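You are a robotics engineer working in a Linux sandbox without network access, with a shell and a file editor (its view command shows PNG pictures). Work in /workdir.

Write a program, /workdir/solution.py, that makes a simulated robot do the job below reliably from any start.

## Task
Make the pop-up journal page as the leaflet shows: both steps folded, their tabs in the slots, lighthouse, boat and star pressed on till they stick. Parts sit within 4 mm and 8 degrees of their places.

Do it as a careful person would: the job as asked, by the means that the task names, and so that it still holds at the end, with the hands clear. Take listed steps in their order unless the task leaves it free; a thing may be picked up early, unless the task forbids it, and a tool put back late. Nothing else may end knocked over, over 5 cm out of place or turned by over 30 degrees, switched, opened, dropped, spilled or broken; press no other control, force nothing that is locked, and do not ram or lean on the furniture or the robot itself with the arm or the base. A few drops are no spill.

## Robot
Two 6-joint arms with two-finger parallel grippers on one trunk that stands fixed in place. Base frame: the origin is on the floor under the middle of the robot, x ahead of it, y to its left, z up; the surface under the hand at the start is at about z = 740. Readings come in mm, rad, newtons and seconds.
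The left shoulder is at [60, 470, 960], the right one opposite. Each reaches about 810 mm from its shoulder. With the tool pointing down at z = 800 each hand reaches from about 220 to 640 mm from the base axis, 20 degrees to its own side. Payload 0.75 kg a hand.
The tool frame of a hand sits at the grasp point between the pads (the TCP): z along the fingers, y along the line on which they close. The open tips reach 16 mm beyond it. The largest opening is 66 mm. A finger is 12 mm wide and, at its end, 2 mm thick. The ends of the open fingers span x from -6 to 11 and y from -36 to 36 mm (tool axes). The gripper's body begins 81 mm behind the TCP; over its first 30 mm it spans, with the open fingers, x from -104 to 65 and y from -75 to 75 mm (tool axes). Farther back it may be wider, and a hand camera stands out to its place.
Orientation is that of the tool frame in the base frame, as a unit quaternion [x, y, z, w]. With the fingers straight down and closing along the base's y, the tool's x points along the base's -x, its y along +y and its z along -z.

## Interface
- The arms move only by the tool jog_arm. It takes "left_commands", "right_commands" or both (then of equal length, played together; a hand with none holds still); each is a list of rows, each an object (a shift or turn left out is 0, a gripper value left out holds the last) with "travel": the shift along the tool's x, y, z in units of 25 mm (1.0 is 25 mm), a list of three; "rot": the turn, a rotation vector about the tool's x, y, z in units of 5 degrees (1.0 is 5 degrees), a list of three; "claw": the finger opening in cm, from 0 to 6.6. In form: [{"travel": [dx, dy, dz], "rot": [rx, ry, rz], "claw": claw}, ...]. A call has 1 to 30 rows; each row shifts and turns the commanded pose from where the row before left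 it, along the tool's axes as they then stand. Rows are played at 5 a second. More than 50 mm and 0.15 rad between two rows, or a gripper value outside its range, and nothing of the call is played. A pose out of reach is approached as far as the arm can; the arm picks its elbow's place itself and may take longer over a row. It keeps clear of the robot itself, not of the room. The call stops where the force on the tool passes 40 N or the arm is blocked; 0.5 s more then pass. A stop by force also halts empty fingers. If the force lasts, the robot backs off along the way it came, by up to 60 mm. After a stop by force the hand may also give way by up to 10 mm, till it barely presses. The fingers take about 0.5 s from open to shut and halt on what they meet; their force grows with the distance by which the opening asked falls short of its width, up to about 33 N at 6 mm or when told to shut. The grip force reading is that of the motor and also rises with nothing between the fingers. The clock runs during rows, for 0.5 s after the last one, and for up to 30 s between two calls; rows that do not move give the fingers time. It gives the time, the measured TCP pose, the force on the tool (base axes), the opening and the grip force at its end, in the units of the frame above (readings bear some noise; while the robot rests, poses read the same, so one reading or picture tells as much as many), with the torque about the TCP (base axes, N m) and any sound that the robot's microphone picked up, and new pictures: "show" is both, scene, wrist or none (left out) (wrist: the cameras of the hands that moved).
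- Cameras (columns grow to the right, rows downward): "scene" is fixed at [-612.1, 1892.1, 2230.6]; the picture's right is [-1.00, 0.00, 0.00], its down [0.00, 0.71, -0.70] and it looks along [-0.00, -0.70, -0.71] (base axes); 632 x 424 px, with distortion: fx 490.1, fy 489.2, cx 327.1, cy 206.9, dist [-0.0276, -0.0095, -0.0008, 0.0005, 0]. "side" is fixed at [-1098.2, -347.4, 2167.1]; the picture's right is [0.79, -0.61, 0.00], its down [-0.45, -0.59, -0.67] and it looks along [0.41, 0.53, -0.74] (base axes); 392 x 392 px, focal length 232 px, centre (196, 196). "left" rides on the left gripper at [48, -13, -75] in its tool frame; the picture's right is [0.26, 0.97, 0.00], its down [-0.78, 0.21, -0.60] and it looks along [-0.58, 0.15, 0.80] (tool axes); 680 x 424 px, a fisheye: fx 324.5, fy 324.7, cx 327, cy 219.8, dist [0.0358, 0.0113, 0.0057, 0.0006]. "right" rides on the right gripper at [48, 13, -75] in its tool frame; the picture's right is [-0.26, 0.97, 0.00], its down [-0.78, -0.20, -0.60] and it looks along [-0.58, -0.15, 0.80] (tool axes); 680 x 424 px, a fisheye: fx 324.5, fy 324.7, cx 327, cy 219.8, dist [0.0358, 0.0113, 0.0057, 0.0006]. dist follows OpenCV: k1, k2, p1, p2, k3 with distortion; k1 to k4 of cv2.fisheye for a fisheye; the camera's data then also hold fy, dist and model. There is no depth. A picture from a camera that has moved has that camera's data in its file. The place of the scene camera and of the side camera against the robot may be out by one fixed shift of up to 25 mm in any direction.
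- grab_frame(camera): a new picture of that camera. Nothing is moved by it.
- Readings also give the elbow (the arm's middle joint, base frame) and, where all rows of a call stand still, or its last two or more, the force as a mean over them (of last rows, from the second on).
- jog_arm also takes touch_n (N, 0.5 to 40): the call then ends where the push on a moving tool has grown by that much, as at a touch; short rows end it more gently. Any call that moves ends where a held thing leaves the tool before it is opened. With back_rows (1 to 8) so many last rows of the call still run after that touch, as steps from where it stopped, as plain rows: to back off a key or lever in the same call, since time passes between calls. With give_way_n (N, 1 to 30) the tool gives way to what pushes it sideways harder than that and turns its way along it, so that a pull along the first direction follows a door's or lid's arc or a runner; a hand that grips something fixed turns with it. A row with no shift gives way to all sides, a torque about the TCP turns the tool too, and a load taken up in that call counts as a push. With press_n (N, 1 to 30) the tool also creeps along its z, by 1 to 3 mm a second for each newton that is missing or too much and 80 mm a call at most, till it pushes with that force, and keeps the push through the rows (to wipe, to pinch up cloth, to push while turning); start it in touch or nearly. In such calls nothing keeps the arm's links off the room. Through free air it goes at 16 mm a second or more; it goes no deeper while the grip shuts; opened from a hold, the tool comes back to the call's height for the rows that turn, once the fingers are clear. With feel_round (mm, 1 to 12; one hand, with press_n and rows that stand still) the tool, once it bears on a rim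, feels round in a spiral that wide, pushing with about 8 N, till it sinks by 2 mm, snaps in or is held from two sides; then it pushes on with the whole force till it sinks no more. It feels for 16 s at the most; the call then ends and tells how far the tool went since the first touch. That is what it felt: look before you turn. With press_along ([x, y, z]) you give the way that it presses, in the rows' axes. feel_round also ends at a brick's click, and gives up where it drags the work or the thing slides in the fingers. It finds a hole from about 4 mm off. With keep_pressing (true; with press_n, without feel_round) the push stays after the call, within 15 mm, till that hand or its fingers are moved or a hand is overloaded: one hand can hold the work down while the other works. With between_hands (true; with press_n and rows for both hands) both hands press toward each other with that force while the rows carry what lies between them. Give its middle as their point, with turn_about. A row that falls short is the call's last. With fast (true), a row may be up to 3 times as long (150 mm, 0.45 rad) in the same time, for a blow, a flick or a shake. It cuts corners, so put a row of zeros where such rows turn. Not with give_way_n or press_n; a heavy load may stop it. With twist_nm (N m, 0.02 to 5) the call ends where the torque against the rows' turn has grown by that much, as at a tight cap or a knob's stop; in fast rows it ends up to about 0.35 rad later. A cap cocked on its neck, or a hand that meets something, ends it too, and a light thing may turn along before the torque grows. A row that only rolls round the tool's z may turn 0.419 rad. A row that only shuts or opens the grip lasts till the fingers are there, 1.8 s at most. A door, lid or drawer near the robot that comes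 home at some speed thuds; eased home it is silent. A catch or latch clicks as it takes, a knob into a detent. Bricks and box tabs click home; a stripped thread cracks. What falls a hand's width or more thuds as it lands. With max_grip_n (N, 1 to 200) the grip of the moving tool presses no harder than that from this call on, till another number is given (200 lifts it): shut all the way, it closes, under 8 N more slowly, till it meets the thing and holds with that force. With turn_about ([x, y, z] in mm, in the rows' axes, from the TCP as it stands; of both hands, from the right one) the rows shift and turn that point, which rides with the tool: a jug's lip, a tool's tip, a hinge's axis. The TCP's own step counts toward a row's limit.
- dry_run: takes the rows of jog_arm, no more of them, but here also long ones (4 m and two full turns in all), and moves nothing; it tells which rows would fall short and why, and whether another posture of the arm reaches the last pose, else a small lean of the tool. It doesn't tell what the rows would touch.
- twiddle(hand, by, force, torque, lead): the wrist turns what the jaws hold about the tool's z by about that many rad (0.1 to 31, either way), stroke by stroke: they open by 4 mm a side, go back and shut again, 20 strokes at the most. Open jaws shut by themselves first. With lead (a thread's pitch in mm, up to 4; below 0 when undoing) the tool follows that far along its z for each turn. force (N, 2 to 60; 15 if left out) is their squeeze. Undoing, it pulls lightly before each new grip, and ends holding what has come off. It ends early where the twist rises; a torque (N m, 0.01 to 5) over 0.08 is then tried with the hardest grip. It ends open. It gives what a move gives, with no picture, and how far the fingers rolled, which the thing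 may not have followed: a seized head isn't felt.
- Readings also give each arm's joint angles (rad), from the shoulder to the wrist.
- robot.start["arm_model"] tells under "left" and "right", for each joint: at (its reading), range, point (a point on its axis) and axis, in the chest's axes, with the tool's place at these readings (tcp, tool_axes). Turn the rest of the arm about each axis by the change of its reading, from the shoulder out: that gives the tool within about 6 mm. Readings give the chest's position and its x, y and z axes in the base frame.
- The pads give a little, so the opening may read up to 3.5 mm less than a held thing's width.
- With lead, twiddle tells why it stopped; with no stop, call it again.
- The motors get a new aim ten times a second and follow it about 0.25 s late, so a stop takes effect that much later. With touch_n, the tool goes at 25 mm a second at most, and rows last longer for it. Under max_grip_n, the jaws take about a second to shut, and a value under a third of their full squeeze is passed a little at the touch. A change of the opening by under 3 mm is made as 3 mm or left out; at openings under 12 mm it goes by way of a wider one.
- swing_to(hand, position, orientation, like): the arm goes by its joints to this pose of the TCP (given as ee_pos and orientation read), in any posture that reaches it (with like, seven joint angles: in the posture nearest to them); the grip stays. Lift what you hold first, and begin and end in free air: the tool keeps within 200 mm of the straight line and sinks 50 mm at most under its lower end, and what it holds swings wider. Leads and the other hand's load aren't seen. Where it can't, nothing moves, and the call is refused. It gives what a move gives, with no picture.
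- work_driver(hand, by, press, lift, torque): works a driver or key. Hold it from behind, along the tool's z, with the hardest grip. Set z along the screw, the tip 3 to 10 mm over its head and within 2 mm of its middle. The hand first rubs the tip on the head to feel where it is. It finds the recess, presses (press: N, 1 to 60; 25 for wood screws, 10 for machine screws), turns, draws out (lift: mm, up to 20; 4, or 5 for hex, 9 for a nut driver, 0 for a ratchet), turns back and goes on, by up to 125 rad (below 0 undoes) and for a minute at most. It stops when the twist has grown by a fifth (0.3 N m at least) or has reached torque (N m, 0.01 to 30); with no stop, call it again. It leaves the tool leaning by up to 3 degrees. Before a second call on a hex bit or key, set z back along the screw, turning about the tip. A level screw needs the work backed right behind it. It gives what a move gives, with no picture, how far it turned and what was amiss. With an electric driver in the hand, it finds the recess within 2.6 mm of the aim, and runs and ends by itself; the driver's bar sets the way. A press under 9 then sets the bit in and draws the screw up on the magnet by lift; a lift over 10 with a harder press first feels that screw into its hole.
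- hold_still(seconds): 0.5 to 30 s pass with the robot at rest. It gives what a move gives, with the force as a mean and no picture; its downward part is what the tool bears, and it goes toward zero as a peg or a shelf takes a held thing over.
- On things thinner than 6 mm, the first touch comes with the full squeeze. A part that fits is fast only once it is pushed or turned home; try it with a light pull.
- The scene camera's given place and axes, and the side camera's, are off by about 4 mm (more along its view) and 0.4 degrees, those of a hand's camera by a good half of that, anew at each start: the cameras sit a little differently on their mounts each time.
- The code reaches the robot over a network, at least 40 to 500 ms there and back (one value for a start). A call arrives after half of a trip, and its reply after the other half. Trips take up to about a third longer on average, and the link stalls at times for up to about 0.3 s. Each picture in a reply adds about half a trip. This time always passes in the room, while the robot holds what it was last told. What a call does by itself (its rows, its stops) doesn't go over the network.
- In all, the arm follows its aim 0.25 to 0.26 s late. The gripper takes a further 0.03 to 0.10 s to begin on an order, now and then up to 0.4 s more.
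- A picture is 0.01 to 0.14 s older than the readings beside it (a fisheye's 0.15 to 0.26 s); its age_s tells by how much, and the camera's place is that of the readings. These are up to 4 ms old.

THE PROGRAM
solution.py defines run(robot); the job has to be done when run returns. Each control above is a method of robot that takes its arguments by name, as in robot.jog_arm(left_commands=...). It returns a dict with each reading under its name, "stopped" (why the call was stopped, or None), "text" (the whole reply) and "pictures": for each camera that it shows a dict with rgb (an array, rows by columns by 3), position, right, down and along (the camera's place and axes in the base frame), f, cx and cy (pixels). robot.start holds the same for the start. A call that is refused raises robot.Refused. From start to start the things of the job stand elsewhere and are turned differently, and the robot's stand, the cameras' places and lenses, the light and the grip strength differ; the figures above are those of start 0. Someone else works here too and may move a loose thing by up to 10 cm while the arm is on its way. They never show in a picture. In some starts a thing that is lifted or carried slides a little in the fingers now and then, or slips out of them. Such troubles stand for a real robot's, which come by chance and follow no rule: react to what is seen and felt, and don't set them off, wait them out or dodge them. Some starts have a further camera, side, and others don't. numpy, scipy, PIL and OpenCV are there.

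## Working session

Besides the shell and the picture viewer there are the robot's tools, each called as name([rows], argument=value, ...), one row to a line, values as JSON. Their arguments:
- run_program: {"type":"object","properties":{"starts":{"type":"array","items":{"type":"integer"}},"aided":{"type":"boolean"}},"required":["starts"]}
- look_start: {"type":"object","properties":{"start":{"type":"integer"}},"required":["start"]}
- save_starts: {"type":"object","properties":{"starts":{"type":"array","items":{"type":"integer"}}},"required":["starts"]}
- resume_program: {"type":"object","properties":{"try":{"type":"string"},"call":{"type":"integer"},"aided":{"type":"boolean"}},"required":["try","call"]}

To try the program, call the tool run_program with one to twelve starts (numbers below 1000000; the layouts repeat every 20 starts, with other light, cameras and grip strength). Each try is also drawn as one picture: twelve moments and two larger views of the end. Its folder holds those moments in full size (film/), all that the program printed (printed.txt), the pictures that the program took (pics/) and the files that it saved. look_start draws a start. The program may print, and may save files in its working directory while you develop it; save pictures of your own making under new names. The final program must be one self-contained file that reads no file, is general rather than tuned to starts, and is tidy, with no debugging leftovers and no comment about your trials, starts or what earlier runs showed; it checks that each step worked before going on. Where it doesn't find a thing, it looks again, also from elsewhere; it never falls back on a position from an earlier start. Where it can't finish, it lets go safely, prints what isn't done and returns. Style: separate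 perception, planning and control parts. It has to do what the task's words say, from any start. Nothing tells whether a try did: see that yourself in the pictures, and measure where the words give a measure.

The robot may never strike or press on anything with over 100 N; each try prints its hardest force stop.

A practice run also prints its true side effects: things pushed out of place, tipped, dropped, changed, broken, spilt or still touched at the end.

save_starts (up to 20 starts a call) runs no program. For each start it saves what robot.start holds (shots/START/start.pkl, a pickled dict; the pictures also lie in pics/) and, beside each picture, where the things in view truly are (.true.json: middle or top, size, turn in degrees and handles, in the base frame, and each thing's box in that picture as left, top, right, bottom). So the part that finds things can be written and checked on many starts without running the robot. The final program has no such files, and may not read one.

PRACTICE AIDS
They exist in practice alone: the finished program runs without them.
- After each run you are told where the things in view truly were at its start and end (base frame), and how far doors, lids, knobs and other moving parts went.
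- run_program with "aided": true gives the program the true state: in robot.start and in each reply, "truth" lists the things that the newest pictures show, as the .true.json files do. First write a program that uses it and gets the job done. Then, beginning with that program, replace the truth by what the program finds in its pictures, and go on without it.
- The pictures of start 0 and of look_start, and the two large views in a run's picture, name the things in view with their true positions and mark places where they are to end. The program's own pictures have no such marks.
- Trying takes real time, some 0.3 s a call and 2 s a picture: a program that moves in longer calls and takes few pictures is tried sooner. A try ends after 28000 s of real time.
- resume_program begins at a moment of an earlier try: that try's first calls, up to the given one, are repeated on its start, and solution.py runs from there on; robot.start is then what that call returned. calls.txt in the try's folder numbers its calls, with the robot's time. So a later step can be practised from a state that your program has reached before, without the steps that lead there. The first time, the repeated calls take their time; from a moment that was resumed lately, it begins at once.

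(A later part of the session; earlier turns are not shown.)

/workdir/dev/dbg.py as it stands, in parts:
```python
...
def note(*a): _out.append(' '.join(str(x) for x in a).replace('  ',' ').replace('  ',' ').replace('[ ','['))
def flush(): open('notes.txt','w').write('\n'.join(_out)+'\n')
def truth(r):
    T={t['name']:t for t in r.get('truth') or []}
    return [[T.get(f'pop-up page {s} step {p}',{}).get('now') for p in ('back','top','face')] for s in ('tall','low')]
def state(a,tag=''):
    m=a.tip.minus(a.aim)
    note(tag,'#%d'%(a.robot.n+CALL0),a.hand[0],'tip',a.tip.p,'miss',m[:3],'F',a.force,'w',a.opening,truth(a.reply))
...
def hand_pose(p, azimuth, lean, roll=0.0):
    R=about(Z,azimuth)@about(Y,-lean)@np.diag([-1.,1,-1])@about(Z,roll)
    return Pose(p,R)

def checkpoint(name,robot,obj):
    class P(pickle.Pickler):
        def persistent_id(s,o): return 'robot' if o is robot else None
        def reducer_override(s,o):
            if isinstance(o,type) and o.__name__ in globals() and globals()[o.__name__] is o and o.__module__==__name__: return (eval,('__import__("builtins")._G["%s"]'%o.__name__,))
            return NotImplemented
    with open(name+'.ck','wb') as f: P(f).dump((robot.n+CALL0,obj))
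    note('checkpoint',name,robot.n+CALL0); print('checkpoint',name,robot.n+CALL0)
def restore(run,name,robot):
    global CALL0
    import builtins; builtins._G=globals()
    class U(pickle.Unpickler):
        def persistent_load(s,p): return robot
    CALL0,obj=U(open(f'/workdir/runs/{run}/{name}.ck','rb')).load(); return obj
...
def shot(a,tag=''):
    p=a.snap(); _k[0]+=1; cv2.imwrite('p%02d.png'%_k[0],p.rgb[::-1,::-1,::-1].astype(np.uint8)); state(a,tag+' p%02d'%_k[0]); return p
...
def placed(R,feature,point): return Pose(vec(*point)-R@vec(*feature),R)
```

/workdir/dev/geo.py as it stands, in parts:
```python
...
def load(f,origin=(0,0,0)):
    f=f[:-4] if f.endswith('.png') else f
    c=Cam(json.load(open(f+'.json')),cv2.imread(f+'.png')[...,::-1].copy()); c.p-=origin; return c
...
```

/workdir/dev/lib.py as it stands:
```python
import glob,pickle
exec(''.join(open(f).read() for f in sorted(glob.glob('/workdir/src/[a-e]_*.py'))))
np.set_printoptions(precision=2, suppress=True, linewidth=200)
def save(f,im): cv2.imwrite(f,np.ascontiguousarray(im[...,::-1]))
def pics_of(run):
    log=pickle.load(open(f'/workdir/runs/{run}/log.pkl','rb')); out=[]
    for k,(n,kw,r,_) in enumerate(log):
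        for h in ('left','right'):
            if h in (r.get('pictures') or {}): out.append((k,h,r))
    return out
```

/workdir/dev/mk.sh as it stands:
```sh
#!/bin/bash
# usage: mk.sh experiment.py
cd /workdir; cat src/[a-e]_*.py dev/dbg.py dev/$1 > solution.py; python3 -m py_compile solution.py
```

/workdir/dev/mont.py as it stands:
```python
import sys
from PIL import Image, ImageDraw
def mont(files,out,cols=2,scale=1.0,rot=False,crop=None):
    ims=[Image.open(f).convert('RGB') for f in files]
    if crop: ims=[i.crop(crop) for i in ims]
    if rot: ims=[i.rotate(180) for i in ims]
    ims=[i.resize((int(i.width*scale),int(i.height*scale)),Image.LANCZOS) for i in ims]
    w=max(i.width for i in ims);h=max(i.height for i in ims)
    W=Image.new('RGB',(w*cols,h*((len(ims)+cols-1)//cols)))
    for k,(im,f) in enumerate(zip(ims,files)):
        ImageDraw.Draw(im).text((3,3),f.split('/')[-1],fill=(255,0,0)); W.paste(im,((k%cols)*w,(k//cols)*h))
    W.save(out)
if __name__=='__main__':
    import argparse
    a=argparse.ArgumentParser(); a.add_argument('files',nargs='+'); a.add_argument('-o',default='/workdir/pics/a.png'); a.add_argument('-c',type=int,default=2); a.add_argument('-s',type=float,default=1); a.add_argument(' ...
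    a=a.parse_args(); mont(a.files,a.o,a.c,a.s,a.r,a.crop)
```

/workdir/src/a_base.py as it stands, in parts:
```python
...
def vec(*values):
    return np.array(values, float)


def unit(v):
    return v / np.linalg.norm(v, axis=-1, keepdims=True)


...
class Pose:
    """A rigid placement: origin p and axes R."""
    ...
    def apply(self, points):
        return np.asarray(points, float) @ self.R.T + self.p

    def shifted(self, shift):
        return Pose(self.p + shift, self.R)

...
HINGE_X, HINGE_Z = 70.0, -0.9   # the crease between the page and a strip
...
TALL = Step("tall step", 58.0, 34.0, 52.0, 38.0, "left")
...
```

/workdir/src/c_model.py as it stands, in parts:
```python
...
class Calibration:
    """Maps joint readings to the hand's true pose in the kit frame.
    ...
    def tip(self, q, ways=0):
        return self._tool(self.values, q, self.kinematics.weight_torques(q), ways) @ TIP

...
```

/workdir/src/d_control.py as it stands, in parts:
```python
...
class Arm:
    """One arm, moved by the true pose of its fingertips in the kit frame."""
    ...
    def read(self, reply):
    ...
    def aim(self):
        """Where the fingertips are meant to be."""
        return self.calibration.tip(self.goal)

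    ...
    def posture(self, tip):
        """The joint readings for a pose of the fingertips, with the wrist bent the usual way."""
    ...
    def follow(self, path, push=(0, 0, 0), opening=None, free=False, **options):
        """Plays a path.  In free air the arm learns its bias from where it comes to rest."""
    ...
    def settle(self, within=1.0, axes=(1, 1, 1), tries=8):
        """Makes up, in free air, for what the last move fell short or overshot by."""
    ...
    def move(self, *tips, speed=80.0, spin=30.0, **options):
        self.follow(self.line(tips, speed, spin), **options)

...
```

View /workdir/pics/a.png

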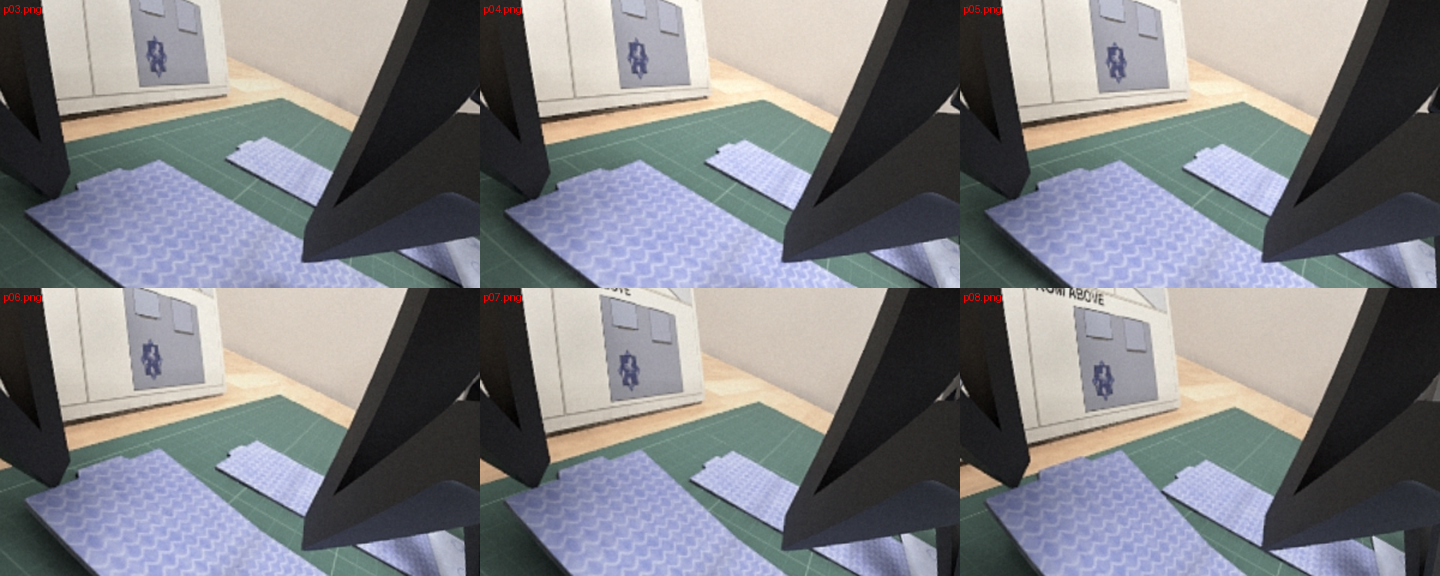

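```bash
cd /workdir; cat >> dev/dbg.py <<'E'
def chain(step,angles):
    pts=[vec(HINGE_X,0,HINGE_Z)]; th=0
    for a,l in zip(angles,(step.height,step.depth,step.face_length)):
        th+=math.radians(a); u=vec(math.cos(th),0,math.sin(th)); pts.append(pts[-1]+l*u)
    return pts,u,vec(-u[2],0,u[0])
def fork(step,angles,az,lean,w,sg,s=38,depth=15,theta=None):
    pts,u,n=chain(step,angles); E=pts[2]+s*u+(0,step.y+step.side*step.half_width,0)
    if theta is not None: n=vec(-math.sin(math.radians(theta)),0,math.cos(math.radians(theta)))
    d=hand_pose((0,0,0),az,lean).R[:,2]; y=unit(-sg*n+sg*(n@d)*d); R=np.column_stack([np.cross(y,d),y,d])
    mis=n@d
    feature=(0,sg*(w/2+0.1*depth),-depth) if mis<0 else (0,sg*(w/2+depth*mis/math.sqrt(1-mis*mis)),-depth)
    return placed(R,feature,E)
E
cat > dev/e10.py <<'E'
def body(robot):
    arms=restore('010_start0','up',robot); L,R=arms['left'],arms['right']
    R0=hand_pose((0,0,0),-70,52,-90).R
    def at(y,z,x=203): return placed(R0,(0,20,0),(x,y,z))
    def st(tag): shot(L,tag)
    L.move(at(110,40),opening=40,free=True); L.move(at(100,6),free=True); L.settle(); st('above')
    L.move(at(99,-1),speed=10,push=(0,0,-1.5)); st('down')
    L.move(at(87,-0.5),speed=10,push=(0,-0.5,-1)); st('in')
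    L.move(at(80,5),speed=10); st('in2')
    for ang in ((5,4,3),(15,12,8),(30,22,12),(45,35,20),(60,45,25),(75,55,35),(88,70,50)):
        L.move(fork(TALL,ang,-80,50,40,1),speed=30); st(str(ang))
    checkpoint('over',robot,arms); shot(R)
    for ang in ((75,55,35),(60,45,25),(45,35,20),(30,22,12),(15,12,8)):
        L.move(fork(TALL,ang,-80,50,40,1),speed=30); st(str(ang))
    L.move(L.aim.shifted((0,40,25))); st('out'); shot(R)
E
dev/mk.sh e10.py
```

```text
(no output)
```

resume_program(try="runs/010_start0", call=47, aided=true)

```text
start 0: the program ran to its end; ended at 99 s after 14 calls; force stops 1, the hardest at 40 N; side effects: popup page is still touched; popup board is still touched; picture: runs/011_start0/film.png
truly, at the start (base frame, mm): gummed lighthouse cutout middle [302.0, 250.0, 796.0], turned -90.0 degrees; gummed boat cutout middle [300.0, -190.0, 783.0], turned -90.0 degrees; gummed paper star middle [400.0, 250.0, 779.0], turned -90.0 degrees; pop-up page low step back middle [341.0, -22.0, 750.0], turned to 0.1 degrees (shut 90.0, open 0.0); pop-up page middle [252.0, 30.0, 750.0], turned -90.0 degrees; pop-up page low step top middle [386.0, -22.0, 750.0], turned to 0.0 degrees (shut 90.0, open 0.0); pop-up project board middle [330.0, 30.0, 759.0], turned -90.0 degrees; pop-up page tall step back middle [348.0, 88.0, 750.0], turned to 0.1 degrees (shut 90.0, open 0.0); pop-up page low step face middle [431.0, -22.0, 750.0], turned to 0.0 degrees (shut 90.0, open 0.0); pop-up page tall step top middle [393.0, 88.0, 750.0], turned to 0.0 degrees (shut 90.0, open 0.0); pop-up page tall step face middle [438.0, 88.0, 750.0], turned to 0.0 degrees (shut 90.0, open 0.0); cotton cloth middle [498.0, 569.0, 759.0],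 its own corners [[570.0, 681.0, 755.0], [473.0, 645.0, 741.0], [364.0, 637.0, 741.0], [544.0, 463.0, 741.0]], 31% lying open; pop-up leaflet middle [613.0, 28.0, 873.0], turned -90.0 degrees
truly, at the end (base frame, mm): gummed lighthouse cutout middle [303.0, 250.0, 796.0], turned -90.0 degrees; gummed boat cutout middle [300.0, -190.0, 783.0], turned -90.0 degrees; gummed paper star middle [400.0, 250.0, 779.0], turned -90.0 degrees; pop-up page middle [251.0, 31.0, 750.0], turned -90.0 degrees; pop-up project board middle [330.0, 30.0, 759.0], turned -90.0 degrees; pop-up page tall step face middle [437.0, 90.0, 753.0], turned to 3.9 degrees (shut 90.0, open 0.0); pop-up page low step back middle [341.0, -21.0, 750.0], turned to 0.0 degrees (shut 90.0, open 0.0); pop-up page tall step back middle [347.0, 89.0, 750.0], turned to 0.0 degrees (shut 90.0, open 0.0); pop-up page tall step top middle [392.0, 89.0, 750.0], turned to 0.7 degrees (shut 90.0, open 0.0); pop-up page low step top middle [386.0, -21.0, 750.0], turned to 0.0 degrees (shut 90.0, open 0.0); pop-up page low step face middle [430.0, -20.0, 750.0], turned to 0.0 degrees (shut 90.0, open 0.0); pop-up leaflet middle [613.0, 28.0, 873.0], turned -90.0 degrees; cotton cloth middle [498.0, 569.0, 759.0], its own corners [[570.0, 681.0, 755.0], [473.0, 645.0, 741.0], [364.0, 637.0, 741.0], [544.0, 463.0, 741.0]], 31% lying open
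truly, parts that move: pop-up page low step back turns from 90 (shut) to 0 (open) degrees: 0.1 at the start, 0 to 0.1 on the way, 0 at the end; pop-up page low step top turns from 90 (shut) to 0 (open) degrees: 0 at the start, 0 to 0 on the way, 0 at the end; pop-up page tall step back turns from 90 (shut) to 0 (open) degrees: 0.1 at the start, 0 to 2.7 on the way, 0 at the end; pop-up page low step face turns from 90 (shut) to 0 (open) degrees: 0 at the start, 0 to 0 on the way, 0 at the end; pop-up page tall step top turns from 90 (shut) to 0 (open) degrees: 0 at the start, 0 to 15.5 on the way, 0.7 at the end; pop-up page tall step face turns from 90 (shut) to 0 (open) degrees: 0 at the start, 0 to 15.5 on the way, 3.9 at the end
^^^^^^^^^^^^^^^^^^^^^
  File "solution.py", line 686, in move
    self.follow(self.line(tips, speed, spin), **options)
    ~~~~~~~~~~~^^^^^^^^^^^^^^^^^^^^^^^^^^^^^^^^^^^^^^^^^
  File "solution.py", line 665, in follow
    self.play(rows, **options)
    ~~~~~~~~~^^^^^^^^^^^^^^^^^
  File "solution.py", line 658, in play
    raise Trouble(f"the {self.hand} arm was stopped: {reply['stopped']}")
<run_path>.Trouble: the left arm was stopped: stopped in row 6 (left hand): the force on the tool passed its limit at 40 N (the readings are from after the stop); the commanded pose is now the measured one
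```

```bash
cd /workdir; grep -v "^ *File\|^    \|^Traceback" runs/011_start0/notes.txt | cut -c1-170; tail -5 runs/011_start0/calls.txt | cut -c1-200; ls runs/011_start0/*.png; python3 dev/mont.py runs/011_start0/p0[1-4].png -c 2 -s 1.0
```

```text
above p01 #58 l tip [212.5 88.2 32.5] miss [5.3 -0.3 10.7] F [12. -4.1 16.4] w 40.0 [[0.0, 0.7, 3.9], [0.1, 0.0, 0.0]]
down p02 #60 l tip [214.9 88.5 33.1] miss [7.7 1.1 18.3] F [-2.9 7.9 37. ] w 40.0 [[0.0, 0.7, 3.9], [0.1, 0.0, 0.0]]
 try: body(robot)
   ~~~~^^^^^^^
 L.move(at(87,-0.5),speed=10,push=(0,-0.5,-1)); st('in')
 ~~~~~~^^^^^^^^^^^^^^^^^^^^^^^^^^^^^^^^^^^^^^^
 self.follow(self.line(tips, speed, spin), **options)
 ~~~~~~~~~~~^^^^^^^^^^^^^^^^^^^^^^^^^^^^^^^^^^^^^^^^^
 self.play(rows, **options)
 ~~~~~~~~~^^^^^^^^^^^^^^^^^
 raise Trouble(f"the {self.hand} arm was stopped: {reply['stopped']}")
<run_path>.Trouble: the left arm was stopped: stopped in row 6 (left hand): the force on the tool passed its limit at 40 N (the readings are from after the stop); the com

57 93.0 s jog_arm
58 93.9 s jog_arm
59 95.7 s jog_arm
60 96.6 s jog_arm
61 98.5 s jog_arm
runs/011_start0/film.png
runs/011_start0/p01.png
runs/011_start0/p02.png
```

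View /workdir/pics/a.png

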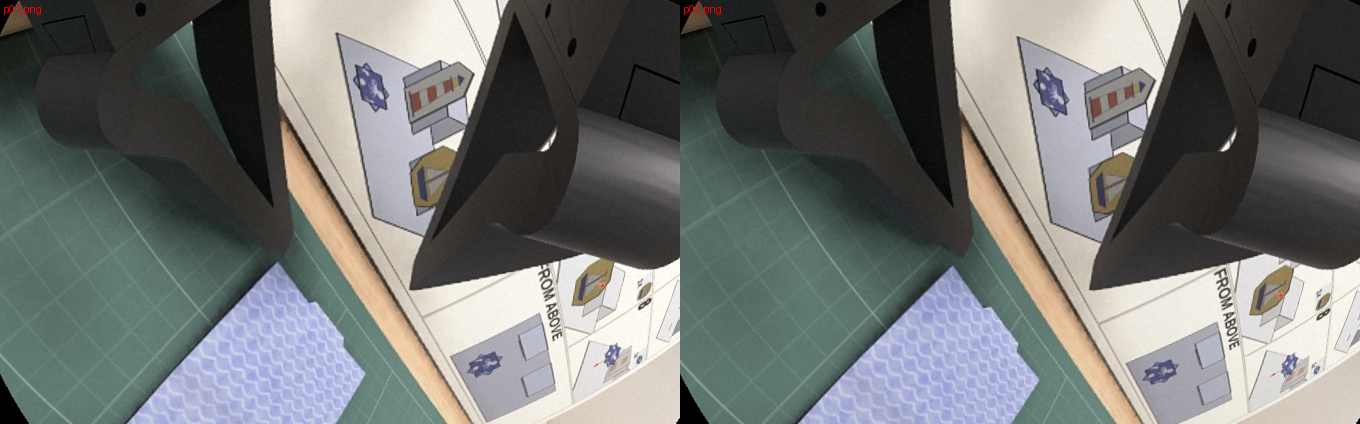

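```bash
cd /workdir/dev; python3 - <<'E'
import json,glob
for i in range(20):
    T={}
    for f in glob.glob(f'../shots/{i}/pics/*.true.json'):
        for t in json.load(open(f))['things']: T[t['name']]=t
    p=T['pop-up page']['centre']; l=T['pop-up leaflet']
    oth=[(n[:14],[round(t['centre'][k]-p[k]) for k in range(2)],t.get('top_z') or t.get('foot_top_z',[0,0])[1]) for n,t in T.items() if not n.startswith(('pop-up','gummed'))]
    print(i,[l['centre'][k]-p[k] for k in range(3)],l['yaw'],oth)
print(l)
E
cat > coll.py <<'E'
def _box(x0,x1,y0,y1,h0,h1,n=10):
    g=np.stack(np.meshgrid(*[np.linspace(a,b,int((b-a)/n)+2) for a,b in((x0,x1),(y0,y1),(-h1,-h0))],indexing='ij'),-1)
    m=np.ones(g.shape[:3],bool); m[1:-1,1:-1,1:-1]=False; return g[m]
def hand_points(w):
    P={}; H=[0,55,68,90]
    F=[]
    for h in np.arange(0,91,4.):
        x0,x1,y0,y1=[np.interp(h,H,v) for v in([-5,-26,-33,-28],[6,17,21,13],[0,5,6,8],[2.5,26,27,28])]
        for sg in(1,-1):
            F+=[(x,sg*(w/2+y),-h) for x in np.linspace(x0,x1,4) for y in(y0,y1)]
    P['finger']=np.array(F); P['rail']=_box(-42,25,-75,75,92,120); P['cam']=_box(25,61,-25,25,85,110); P['bracket']=_box(-115,-40,-27,27,110,160)
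    P['wrist']=np.array([(42*math.cos(a),42*math.sin(a),-h) for a in np.arange(0,6.28,.4) for h in range(120,250,12)])
    return P
OBST={'lighthouse':((46,199,-3),(56,241,92)),'lhold':((36,190,-3),(64,250,12)),'star':((119,191,-3),(177,249,30)),'boat':((44,-254,-3),(52,-186,66)),'bhold':((34,-255,-3),(62,-185,12))}
def boxdist(P,lo,hi):
    d=np.maximum(np.array(lo)-P,P-np.array(hi)); return np.linalg.norm(np.maximum(d,0),axis=1)+np.minimum(d.max(1),0)
def clearance(tip,w,obst=OBST,extra={}):
    out=[]
    for n,P in hand_points(w).items():
        P=tip.apply(P)
        if n!='finger': out.append((P[:,2].min()+2.5,n,'mat'))
        for o,(lo,hi) in {**obst,**extra}.items(): out.append((boxdist(P,lo,hi).min(),n,o))
        d=np.maximum.reduce([(250-P[:,0])*0.89+(P[:,2]+11)*0.454,np.abs(P[:,1])-237,P[:,2]-256]); out.append((d.min(),n,'leaflet'))
    d,a,b=min(out); return round(float(d)),a,b
def hands_apart(t1,w1,t2,w2):
    from scipy.spatial import cKDTree
    A=t1.apply(np.vstack(list(hand_points(w1).values()))); B=t2.apply(np.vstack(list(hand_points(w2).values())))
    return round(float(cKDTree(A).query(B)[0].min()))
E
cat >> lib.py <<'E'
exec(open('/workdir/dev/dbg.py').read()); exec(open('/workdir/dev/coll.py').read())
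LAYOUTS={0:(252,30),2:(352,30),6:(302,-20),9:(252,-70),13:(352,-20)}
def fake_arm(h,centre,z=750.8):
    class Rb: start=pickle.load(open('/workdir/shots/0/start.pkl','rb'))
    a=Arm(Rb,h); a.calibration=Calibration(a.kinematics,Pose((*centre,z)),a.seat); return a
E
sed -i 's#dev/dbg.py dev/\$1#dev/dbg.py dev/coll.py dev/$1#' mk.sh
cat > t7.py <<'E'
from lib import *
print(clearance(Pose((212.5,88.2,32.5),hand_pose((0,0,0),-70,52,-90).R),40))
A={k:fake_arm('left',c) for k,c in LAYOUTS.items()}
for az,lean,roll in ((-90,38,-20),(-90,45,-15),(-90,50,-15),(-80,42,-30),(-70,40,-40),(-90,45,165),(-45,35,-80)):
    t=placed(hand_pose((0,0,0),az,lean,roll).R,(4.9,33,0),(215,82,-2))
    print(az,lean,roll,clearance(t,66),[None if (q:=a.posture(t)) is None else q[2].round(2).item() for a in A.values()])
print(A[0].kinematics.limits)
E
python3 t7.py
```

```text
0 [361.0, -2.0, 123.0] -90.0 [('cotton cloth', [246, 539], 806.0)]
1 [353.0, 0.0, 123.0] -90.0 [('cotton cloth', [246, 539], 806.0)]
2 [353.0, 0.0, 123.0] -90.0 []
3 [358.0, 12.0, 123.0] -88.0 []
4 [361.0, -7.0, 123.0] -88.0 [('cotton cloth', [246, 539], 806.0)]
5 [358.0, -11.0, 123.0] -91.0 [('cotton cloth', [246, 539], 806.0)]
6 [353.0, 0.0, 123.0] -90.0 []
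(0, 'rail', 'star')
-90 38 -20 (19, 'cam', 'star') [1.66, 1.16, 1.28, 1.33, 0.97]
-90 45 -15 (7, 'cam', 'star') [1.72, 1.23, 1.36, 1.42, 1.06]
-90 50 -15 (0, 'cam', 'star') [1.74, 1.26, 1.39, 1.46, 1.11]
-80 42 -30 (21, 'cam', 'star') [1.74, 1.27, 1.38, 1.42, 1.1]
-70 40 -40 (29, 'finger', 'leaflet') [1.75, 1.29, 1.38, 1.41, 1.11]
-90 45 165 (-40, 'rail', 'leaflet') [1.49, None, 1.07, 1.2, None]
-45 35 -80 (19, 'finger', 'leaflet') [1.68, 1.22, 1.29, 1.29, 1.01]
[[-3.1  3.1]
 [-1.8  1.2]
 [ 0.   3.1]
 [-3.1  3.1]
 [-1.8  2.2]
 [-3.1  3.1]]Traceback (most recent call last):
  File "<stdin>", line 6, in <module>
KeyError: 'pop-up leaflet'
```

```bash
cd /workdir; cat > dev/e11.py <<'E'
def body(robot):
    arms=restore('010_start0','up',robot); L,R=arms['left'],arms['right']
    RL=hand_pose((0,0,0),-90,36,-20).R
    def at(x,z,y=82): return placed(RL,(4.9,33,0),(x,y,z))
    def st(tag): shot(L,tag); note('      ',L.tip.apply((4.9,33,0)),clearance(L.tip,66),hands_apart(L.tip,66,R.tip,66))
    def on(ang):
        pts,u,n=chain(TALL,ang); p=pts[3]-0.8*n+(vec(0,0,-6) if sum(ang)<90 else -8*u); return at(p[0],p[2])
    L.move(at(216,30),at(216,5),free=True); L.settle()
    L.move(at(216,-1),speed=10,push=(0,0,-2)); st('down')
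    L.move(at(209,-1),speed=10,push=(-1,0,-1)); st('push')
    L.move(on((4,5,5)),speed=10,push=(-1.5,0,0)); st('lift')
    for ang in ((12,10,7),(25,19,11),(40,30,17),(55,42,22),(70,55,28),(85,68,35),(90,85,45)):
        L.move(on(ang),speed=25,push=(-0.7,0,0)); st(str(ang))
    checkpoint('over',robot,arms); shot(R)
    for ang in ((85,68,35),(70,55,28),(55,42,22),(40,30,17),(25,19,11),(12,10,7)):
        L.move(on(ang),speed=30); st(str(ang))
    L.move(L.aim.shifted((10,20,40))); st('out'); shot(R)
E
dev/mk.sh e11.py; cd dev; python3 - <<'E'
from lib import *
RL=hand_pose((0,0,0),-90,36,-20).R; Rr=placed(hand_pose((0,0,0),90,30).R,(4.9,0,0),(25,0,0))
for ang in ((12,10,7),(25,19,11),(40,30,17),(55,42,22),(70,55,28),(85,68,35),(90,85,45)):
    pts,u,n=chain(TALL,ang); p=pts[3]-0.8*n+(vec(0,0,-6) if sum(ang)<90 else -8*u); t=placed(RL,(4.9,33,0),(p[0],82,p[2]))
    print(ang,p,clearance(t,66),hands_apart(t,66,Rr,66),fake_arm('left',(252,30)).posture(t))
E
```

```text
(12, 10, 7) [200.2   0.   41.7] (54, 'cam', 'star') 66 [ 0.6  0.6  1.7  0.9  0.7 -1.3]
(25, 19, 11) [173.8   0.   82. ] (72, 'cam', 'lighthouse') 50 [ 0.6  0.4  1.8  0.8  0.7 -1.2]
(40, 30, 17) [126.2   0.  112.1] (75, 'cam', 'lighthouse') 13 [ 0.7  0.3  1.9  0.8  0.7 -1.1]
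(55, 42, 22) [ 75.5   0.  116.5] (69, 'cam', 'lighthouse') 10 [ 0.8  0.2  2.1  0.9  0.6 -1.1]
(70, 55, 28) [28.9  0.  98.9] (69, 'cam', 'lighthouse') 31 [ 0.9  0.1  2.2  1.   0.4 -1.1]
(85, 68, 35) [-1.   0.  63.1] (47, 'rail', 'lighthouse') 35 [ 1.   0.2  2.3  1.3  0.3 -1.5]
(90, 85, 45) [-0.5  0.  28. ] (28, 'rail', 'lighthouse') 14 [ 1.   0.3  2.3  1.7  0.3 -1.8]
```

```bash
cd /workdir; python3 - <<'E'
s=open('dev/e11.py').read()
s=s.replace("    L.move(at(216,30)","""    RR=hand_pose((0,0,0),90,42).R
    R.move(R.aim.shifted((0,0,15)),speed=15); R.move(placed(RR,(4.9,0,0),(25,-25,10)),free=True); R.move(placed(RR,(4.9,0,0),(25,-25,0)),speed=15); R.follow([R.goal]*3,push=(0,0,-10)); state(R,'hold')
    L.move(at(216,30)""")
open('dev/e11.py','w').write(s)
E
dev/mk.sh e11.py; cd dev; python3 - <<'E'
from lib import *
RL=hand_pose((0,0,0),-90,36,-20).R; Rr=placed(hand_pose((0,0,0),90,42).R,(4.9,0,0),(25,-25,0)); print(clearance(Rr,66),fake_arm('right',(252,30)).posture(Rr))
for ang in ((40,30,17),(55,42,22),(90,85,45)):
    pts,u,n=chain(TALL,ang); p=pts[3]-0.8*n+(vec(0,0,-6) if sum(ang)<90 else -8*u); t=placed(RL,(4.9,33,0),(p[0],82,p[2]))
    print(ang,hands_apart(t,66,Rr,66))
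E
```

```text
(28, 'cam', 'mat') [ 1.   0.7  1.9  1.7  0.4 -2.1]
(40, 30, 17) 70
(55, 42, 22) 68
(90, 85, 45) 60
```

resume_program(try="runs/010_start0", call=47, aided=true)

```text
start 0: the program ran to its end; ended at 152 s after 45 calls; force stops 0; side effects: popup page is still touched; picture: runs/012_start0/film.png
truly, at the start (base frame, mm): gummed lighthouse cutout middle [302.0, 250.0, 796.0], turned -90.0 degrees; gummed boat cutout middle [300.0, -190.0, 783.0], turned -90.0 degrees; gummed paper star middle [400.0, 250.0, 779.0], turned -90.0 degrees; pop-up page low step back middle [341.0, -22.0, 750.0], turned to 0.1 degrees (shut 90.0, open 0.0); pop-up page middle [252.0, 30.0, 750.0], turned -90.0 degrees; pop-up page low step top middle [386.0, -22.0, 750.0], turned to 0.0 degrees (shut 90.0, open 0.0); pop-up project board middle [330.0, 30.0, 759.0], turned -90.0 degrees; pop-up page tall step back middle [348.0, 88.0, 750.0], turned to 0.1 degrees (shut 90.0, open 0.0); pop-up page low step face middle [431.0, -22.0, 750.0], turned to 0.0 degrees (shut 90.0, open 0.0); pop-up page tall step top middle [393.0, 88.0, 750.0], turned to 0.0 degrees (shut 90.0, open 0.0); pop-up page tall step face middle [438.0, 88.0, 750.0], turned to 0.0 degrees (shut 90.0, open 0.0); cotton cloth middle [498.0, 569.0, 759.0], its own corners [[570.0, 681.0, 755.0], [473.0, 645.0, 741.0], [364.0, 637.0, 741.0], [544.0, 463.0, 741.0]], 31% lying open; pop-up leaflet middle [613.0, 28.0, 873.0], turned -90.0 degrees
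truly, at the end (base frame, mm): gummed lighthouse cutout middle [304.0, 251.0, 796.0], turned -90.0 degrees; gummed boat cutout middle [300.0, -189.0, 783.0], turned -90.0 degrees; gummed paper star middle [400.0, 251.0, 779.0], turned -90.0 degrees; pop-up page middle [252.0, 32.0, 750.0], turned -90.0 degrees; pop-up project board middle [330.0, 31.0, 759.0], turned -90.0 degrees; pop-up page low step back middle [341.0, -20.0, 750.0], turned to 0.0 degrees (shut 90.0, open 0.0); pop-up page tall step back middle [328.0, 90.0, 775.0], turned to 75.6 degrees (shut 90.0, open 0.0); pop-up page tall step face middle [334.0, 90.0, 864.0], turned to 6.9 degrees (shut 90.0, open 0.0); pop-up page low step top middle [386.0, -20.0, 750.0], turned to 0.0 degrees (shut 90.0, open 0.0); pop-up page tall step top middle [336.0, 90.0, 819.0], turned to 12.1 degrees (shut 90.0, open 0.0); pop-up page low step face middle [431.0, -20.0, 750.0], turned to 0.0 degrees (shut 90.0, open 0.0); pop-up leaflet middle [613.0, 28.0, 873.0], turned -90.0 degrees
truly, parts that move: pop-up page low step back turns from 90 (shut) to 0 (open) degrees: 0.1 at the start, 0 to 0.1 on the way, 0 at the end; pop-up page low step top turns from 90 (shut) to 0 (open) degrees: 0 at the start, 0 to 0 on the way, 0 at the end; pop-up page tall step back turns from 90 (shut) to 0 (open) degrees: 0.1 at the start, 0 to 132.2 on the way, 75.6 at the end; pop-up page low step face turns from 90 (shut) to 0 (open) degrees: 0 at the start, 0 to 0 on the way, 0 at the end; pop-up page tall step top turns from 90 (shut) to 0 (open) degrees: 0 at the start, 0 to 27.4 on the way, 12.1 at the end; pop-up page tall step face turns from 90 (shut) to 0 (open) degrees: 0 at the start, 0 to 16.7 on the way, 6.9 at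 the end
checkpoint over 75
```

```bash
cd /workdir; grep -v "^ \[" runs/012_start0/notes.txt | cut -c1-150 | sed 's/, \[0.0, 0.0, 0.0\]\]//'; python3 dev/mont.py runs/012_start0/p{03,05,07,09,10,11}.png -c 3 -s 0.8
```

```text
hold #51 r tip [27.9 -20.9 4.2] miss [2.9 0.4 0.9] F [-4.5 -8.6 18. ] w 66.0 [[0.0, 0.8, 3.9]
down p01 #56 l tip [188.8 69.6 8.3] miss [2.1 0.5 -0. ] F [-1.7 1.8 2.2] w 66.0 [[0.0, 0.8, 3.9]
  [218. 82.6 -1. ] (23, 'cam', 'star') 116
push p02 #58 l tip [179.9 68.5 8.8] miss [0.2 -0.6 0.4] F [5.3 -2.4 -2.2] w 66.0 [[-0.0, 0.8, 4.6]
  [209.1 81.5 -0.5] (22, 'cam', 'star') 110
lift p03 #60 l tip [177.8 68.8 23.7] miss [-0.9 -0.4 0.3] F [5.7 -1.6 -2.5] w 66.0 [[0.7, 6.4, 9.9]
  [207.1 81.7 14.3] (31, 'cam', 'star') 108
(12, 10, 7) p04 #62 l tip [170.6 68.3 50.9] miss [-0.3 -0.8 -0.2] F [4. -1.5 -1.2] w 66.0 [[9.4, 10.5, 11.0]
  [199.9 81.1 41.5] (55, 'cam', 'star') 100
(25, 19, 11) p05 #64 l tip [143.3 68.3 92.9] miss [-1.1 -0.8 1.6] F [4.1 -1.3 -1.5] w 66.0 [[23.8, 17.8, 16.7]
  [172.7 81.1 83.6] (72, 'cam', 'lighthouse') 85
(40, 30, 17) p06 #66 l tip [96.8 67.9 123.4] miss [-0.1 -1.2 1.9] F [4.5 -1.9 -0.9] w 66.0 [[43.0, 27.3, 14.2]
  [126.2 80.7 114.1] (78, 'cam', 'lighthouse') 68
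(55, 42, 22) p07 #69 l tip [44.5 67.4 127.3] miss [-1.7 -1.7 1.5] F [2.9 -1.4 -1. ] w 66.0 [[71.5, 24.2, 11.6]
  [73.8 80.4 117.9] (71, 'cam', 'lighthouse') 67
(70, 55, 28) p08 #71 l tip [-2.7 66.9 109.4] miss [-2.2 -2.2 1.2] F [1.8 -2.6 -0.5] w 66.0 [[100.3, 21.5, 9.7]
  [26.7 79.6 100. ] (71, 'cam', 'lighthouse') 79
(85, 68, 35) p09 #73 l tip [-33.1 66.2 73.2] miss [-2.8 -2.9 0.7] F [1.3 0.2 2.5] w 66.0 [[129.4, 19.7, 8.2]
  [-3.9 79.1 63.7] (50, 'rail', 'lighthouse') 81
(90, 85, 45) p10 #75 l tip [-33.4 66.1 69.9] miss [-3.5 -3. 32.5] F [-0.1 -0.6 1.8] w 66.0 [[131.7, 18.9, 7.9]
  [-4.1 78.9 60.4] (48, 'rail', 'lighthouse') 79
checkpoint over 75
 p11 #77 r tip [28.3 -19.6 4. ] miss [3.3 1.8 0.8] F [-1.7 -4.5 14.6] w 66.0 [[132.2, 18.5, 7.8]
(85, 68, 35) p12 #79 l tip [-34. 64.4 103.9] miss [-3.6 -4.7 31.5] F [0.4 -0.2 -1.7] w 66.0 [[117.3, 16.0, 7.5]
  [-4.6 77.1 94.7] (73, 'rail', 'lighthouse') 94
(70, 55, 28) p13 #81 l tip [-3.6 64.1 140.2] miss [-3.2 -5. 32. ] F [-0.5 -0.4 -2. ] w 66.0 [[96.6, 14.4, 7.5]
  [25.9 76.8 131. ] (96, 'cam', 'lighthouse') 70
(55, 42, 22) p14 #83 l tip [44.1 66.5 160.1] miss [-2.1 -2.7 34.2] F [-0.4 1.8 0.1] w 66.0 [[75.6, 12.1, 6.9]
  [73.4 79.3 150.8] (102, 'cam', 'lighthouse') 62
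(40, 30, 17) p15 #85 l tip [93.6 66. 154. ] miss [-3.3 -3.2 32.5] F [-3.1 1.6 -0.2] w 66.0 [[75.6, 12.1, 6.9]
  [123.1 78.7 144.9] (104, 'cam', 'lighthouse') 62
(25, 19, 11) p16 #87 l tip [142.4 65.4 125. ] miss [-2.1 -3.7 33.7] F [-2.3 1.8 0.5] w 66.0 [[75.6, 12.1, 6.9]
  [171.8 78.3 115.9] (95, 'cam', 'lighthouse') 81
(12, 10, 7) p17 #89 l tip [167.5 65.6 83.8] miss [-3.4 -3.5 32.8] F [-2.2 1.3 0.9] w 66.0 [[75.6, 12.1, 6.9]
  [197. 78.4 74.7] (79, 'rail', 'leaflet') 97
out p18 #91 l tip [179.3 86. 122.5] miss [-1.5 -3.2 31.5] F [-0.3 1. -3.6] w 66.0 [[75.6, 12.1, 6.9]
  [208.8 98.8 113.3] (86, 'rail', 'leaflet') 121
 p19 #92 r tip [28.5 -19.2 4. ] miss [3.5 2.2 0.8] F [-1.6 -3.7 15.3] w 66.0 [[75.6, 12.1, 6.9]
```

View /workdir/pics/a.png

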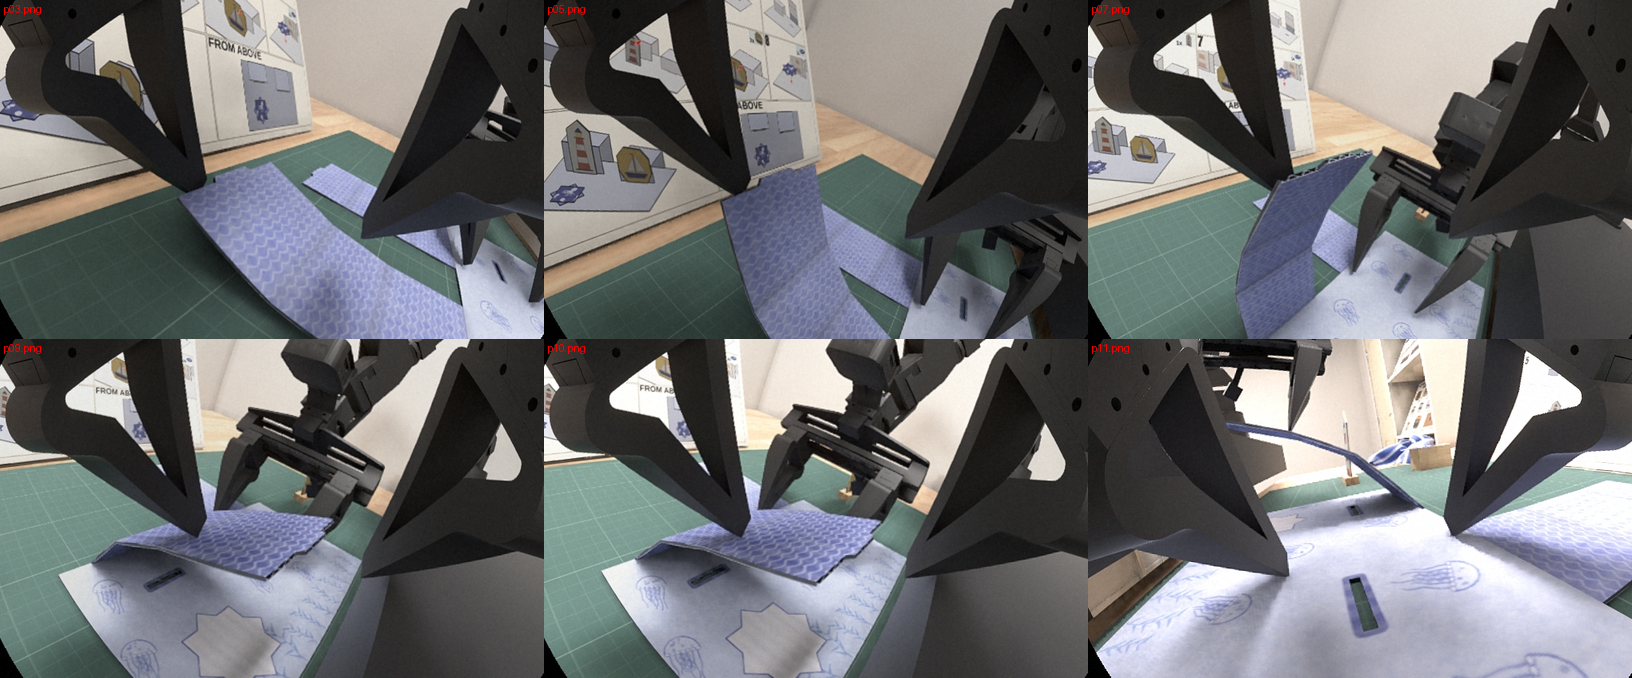

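```bash
cd /workdir/dev; python3 - <<'E'
from lib import *
log=pickle.load(open('../runs/012_start0/log.pkl','rb'))
for k in (27,28): print(log[k][0],len(log[k][1].get('left_commands',[])),log[k][2]['stopped'],[l for l in log[k][2]['text'].split('\n') if not l.startswith(('right','chest','left_c','left_t','left_g'))][:9])
print([k for k in log[27][2]])
E
```

```text
jog_arm 9 None ['t: 124.0', 'left_ee_pos: [219.9, 102.7, 836.1]', 'left_orientation: [0.555, 0.772, -0.253, 0.18]', 'left_joint angles: [0.998, 0.211, 0.0, 2.306, 1.349, 0.337, -1.494]', 'left_elbow: [125.8, 368.1, 1240.8]', "left hand out of reach, approached as far as the arm can: row 2 (row 2: the arm would meet the robot's body; short by 4.0 mm and 0.0 rad)", "left joints allow a turn about the tool's z of: [0.0, -1.745]"]
jog_arm 1 None ['t: 124.8', 'left_ee_pos: [219.8, 102.9, 835.9]', 'left_orientation: [0.555, 0.772, -0.253, 0.18]', 'left_mean force: [0.48, -0.63, 1.66]', 'left_joint angles: [0.998, 0.211, 0.0, 2.306, 1.349, 0.337, -1.494]', 'left_elbow: [125.8, 368.1, 1240.8]', "left joints allow a turn about the tool's z of: [0.0, -1.745]"]
['stopped', 'text', 't', 'left_ee_pos', 'left_orientation', 'left_contact_force', 'left_torque', 'left_grip_width', 'left_grip_force', 'left_joint angles', 'left_elbow', 'left hand out of reach, approached as far as the arm can', 'right_ee_pos', 'right_orientation', 'right_contact_force', 'right_torque', 'right_grip_width', 'right_grip_force', 'right_joint angles', 'right_elbow', "left joints allow a turn about the tool's z of", 'chest position', 'chest axes', 'truth', 'pictures']
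```

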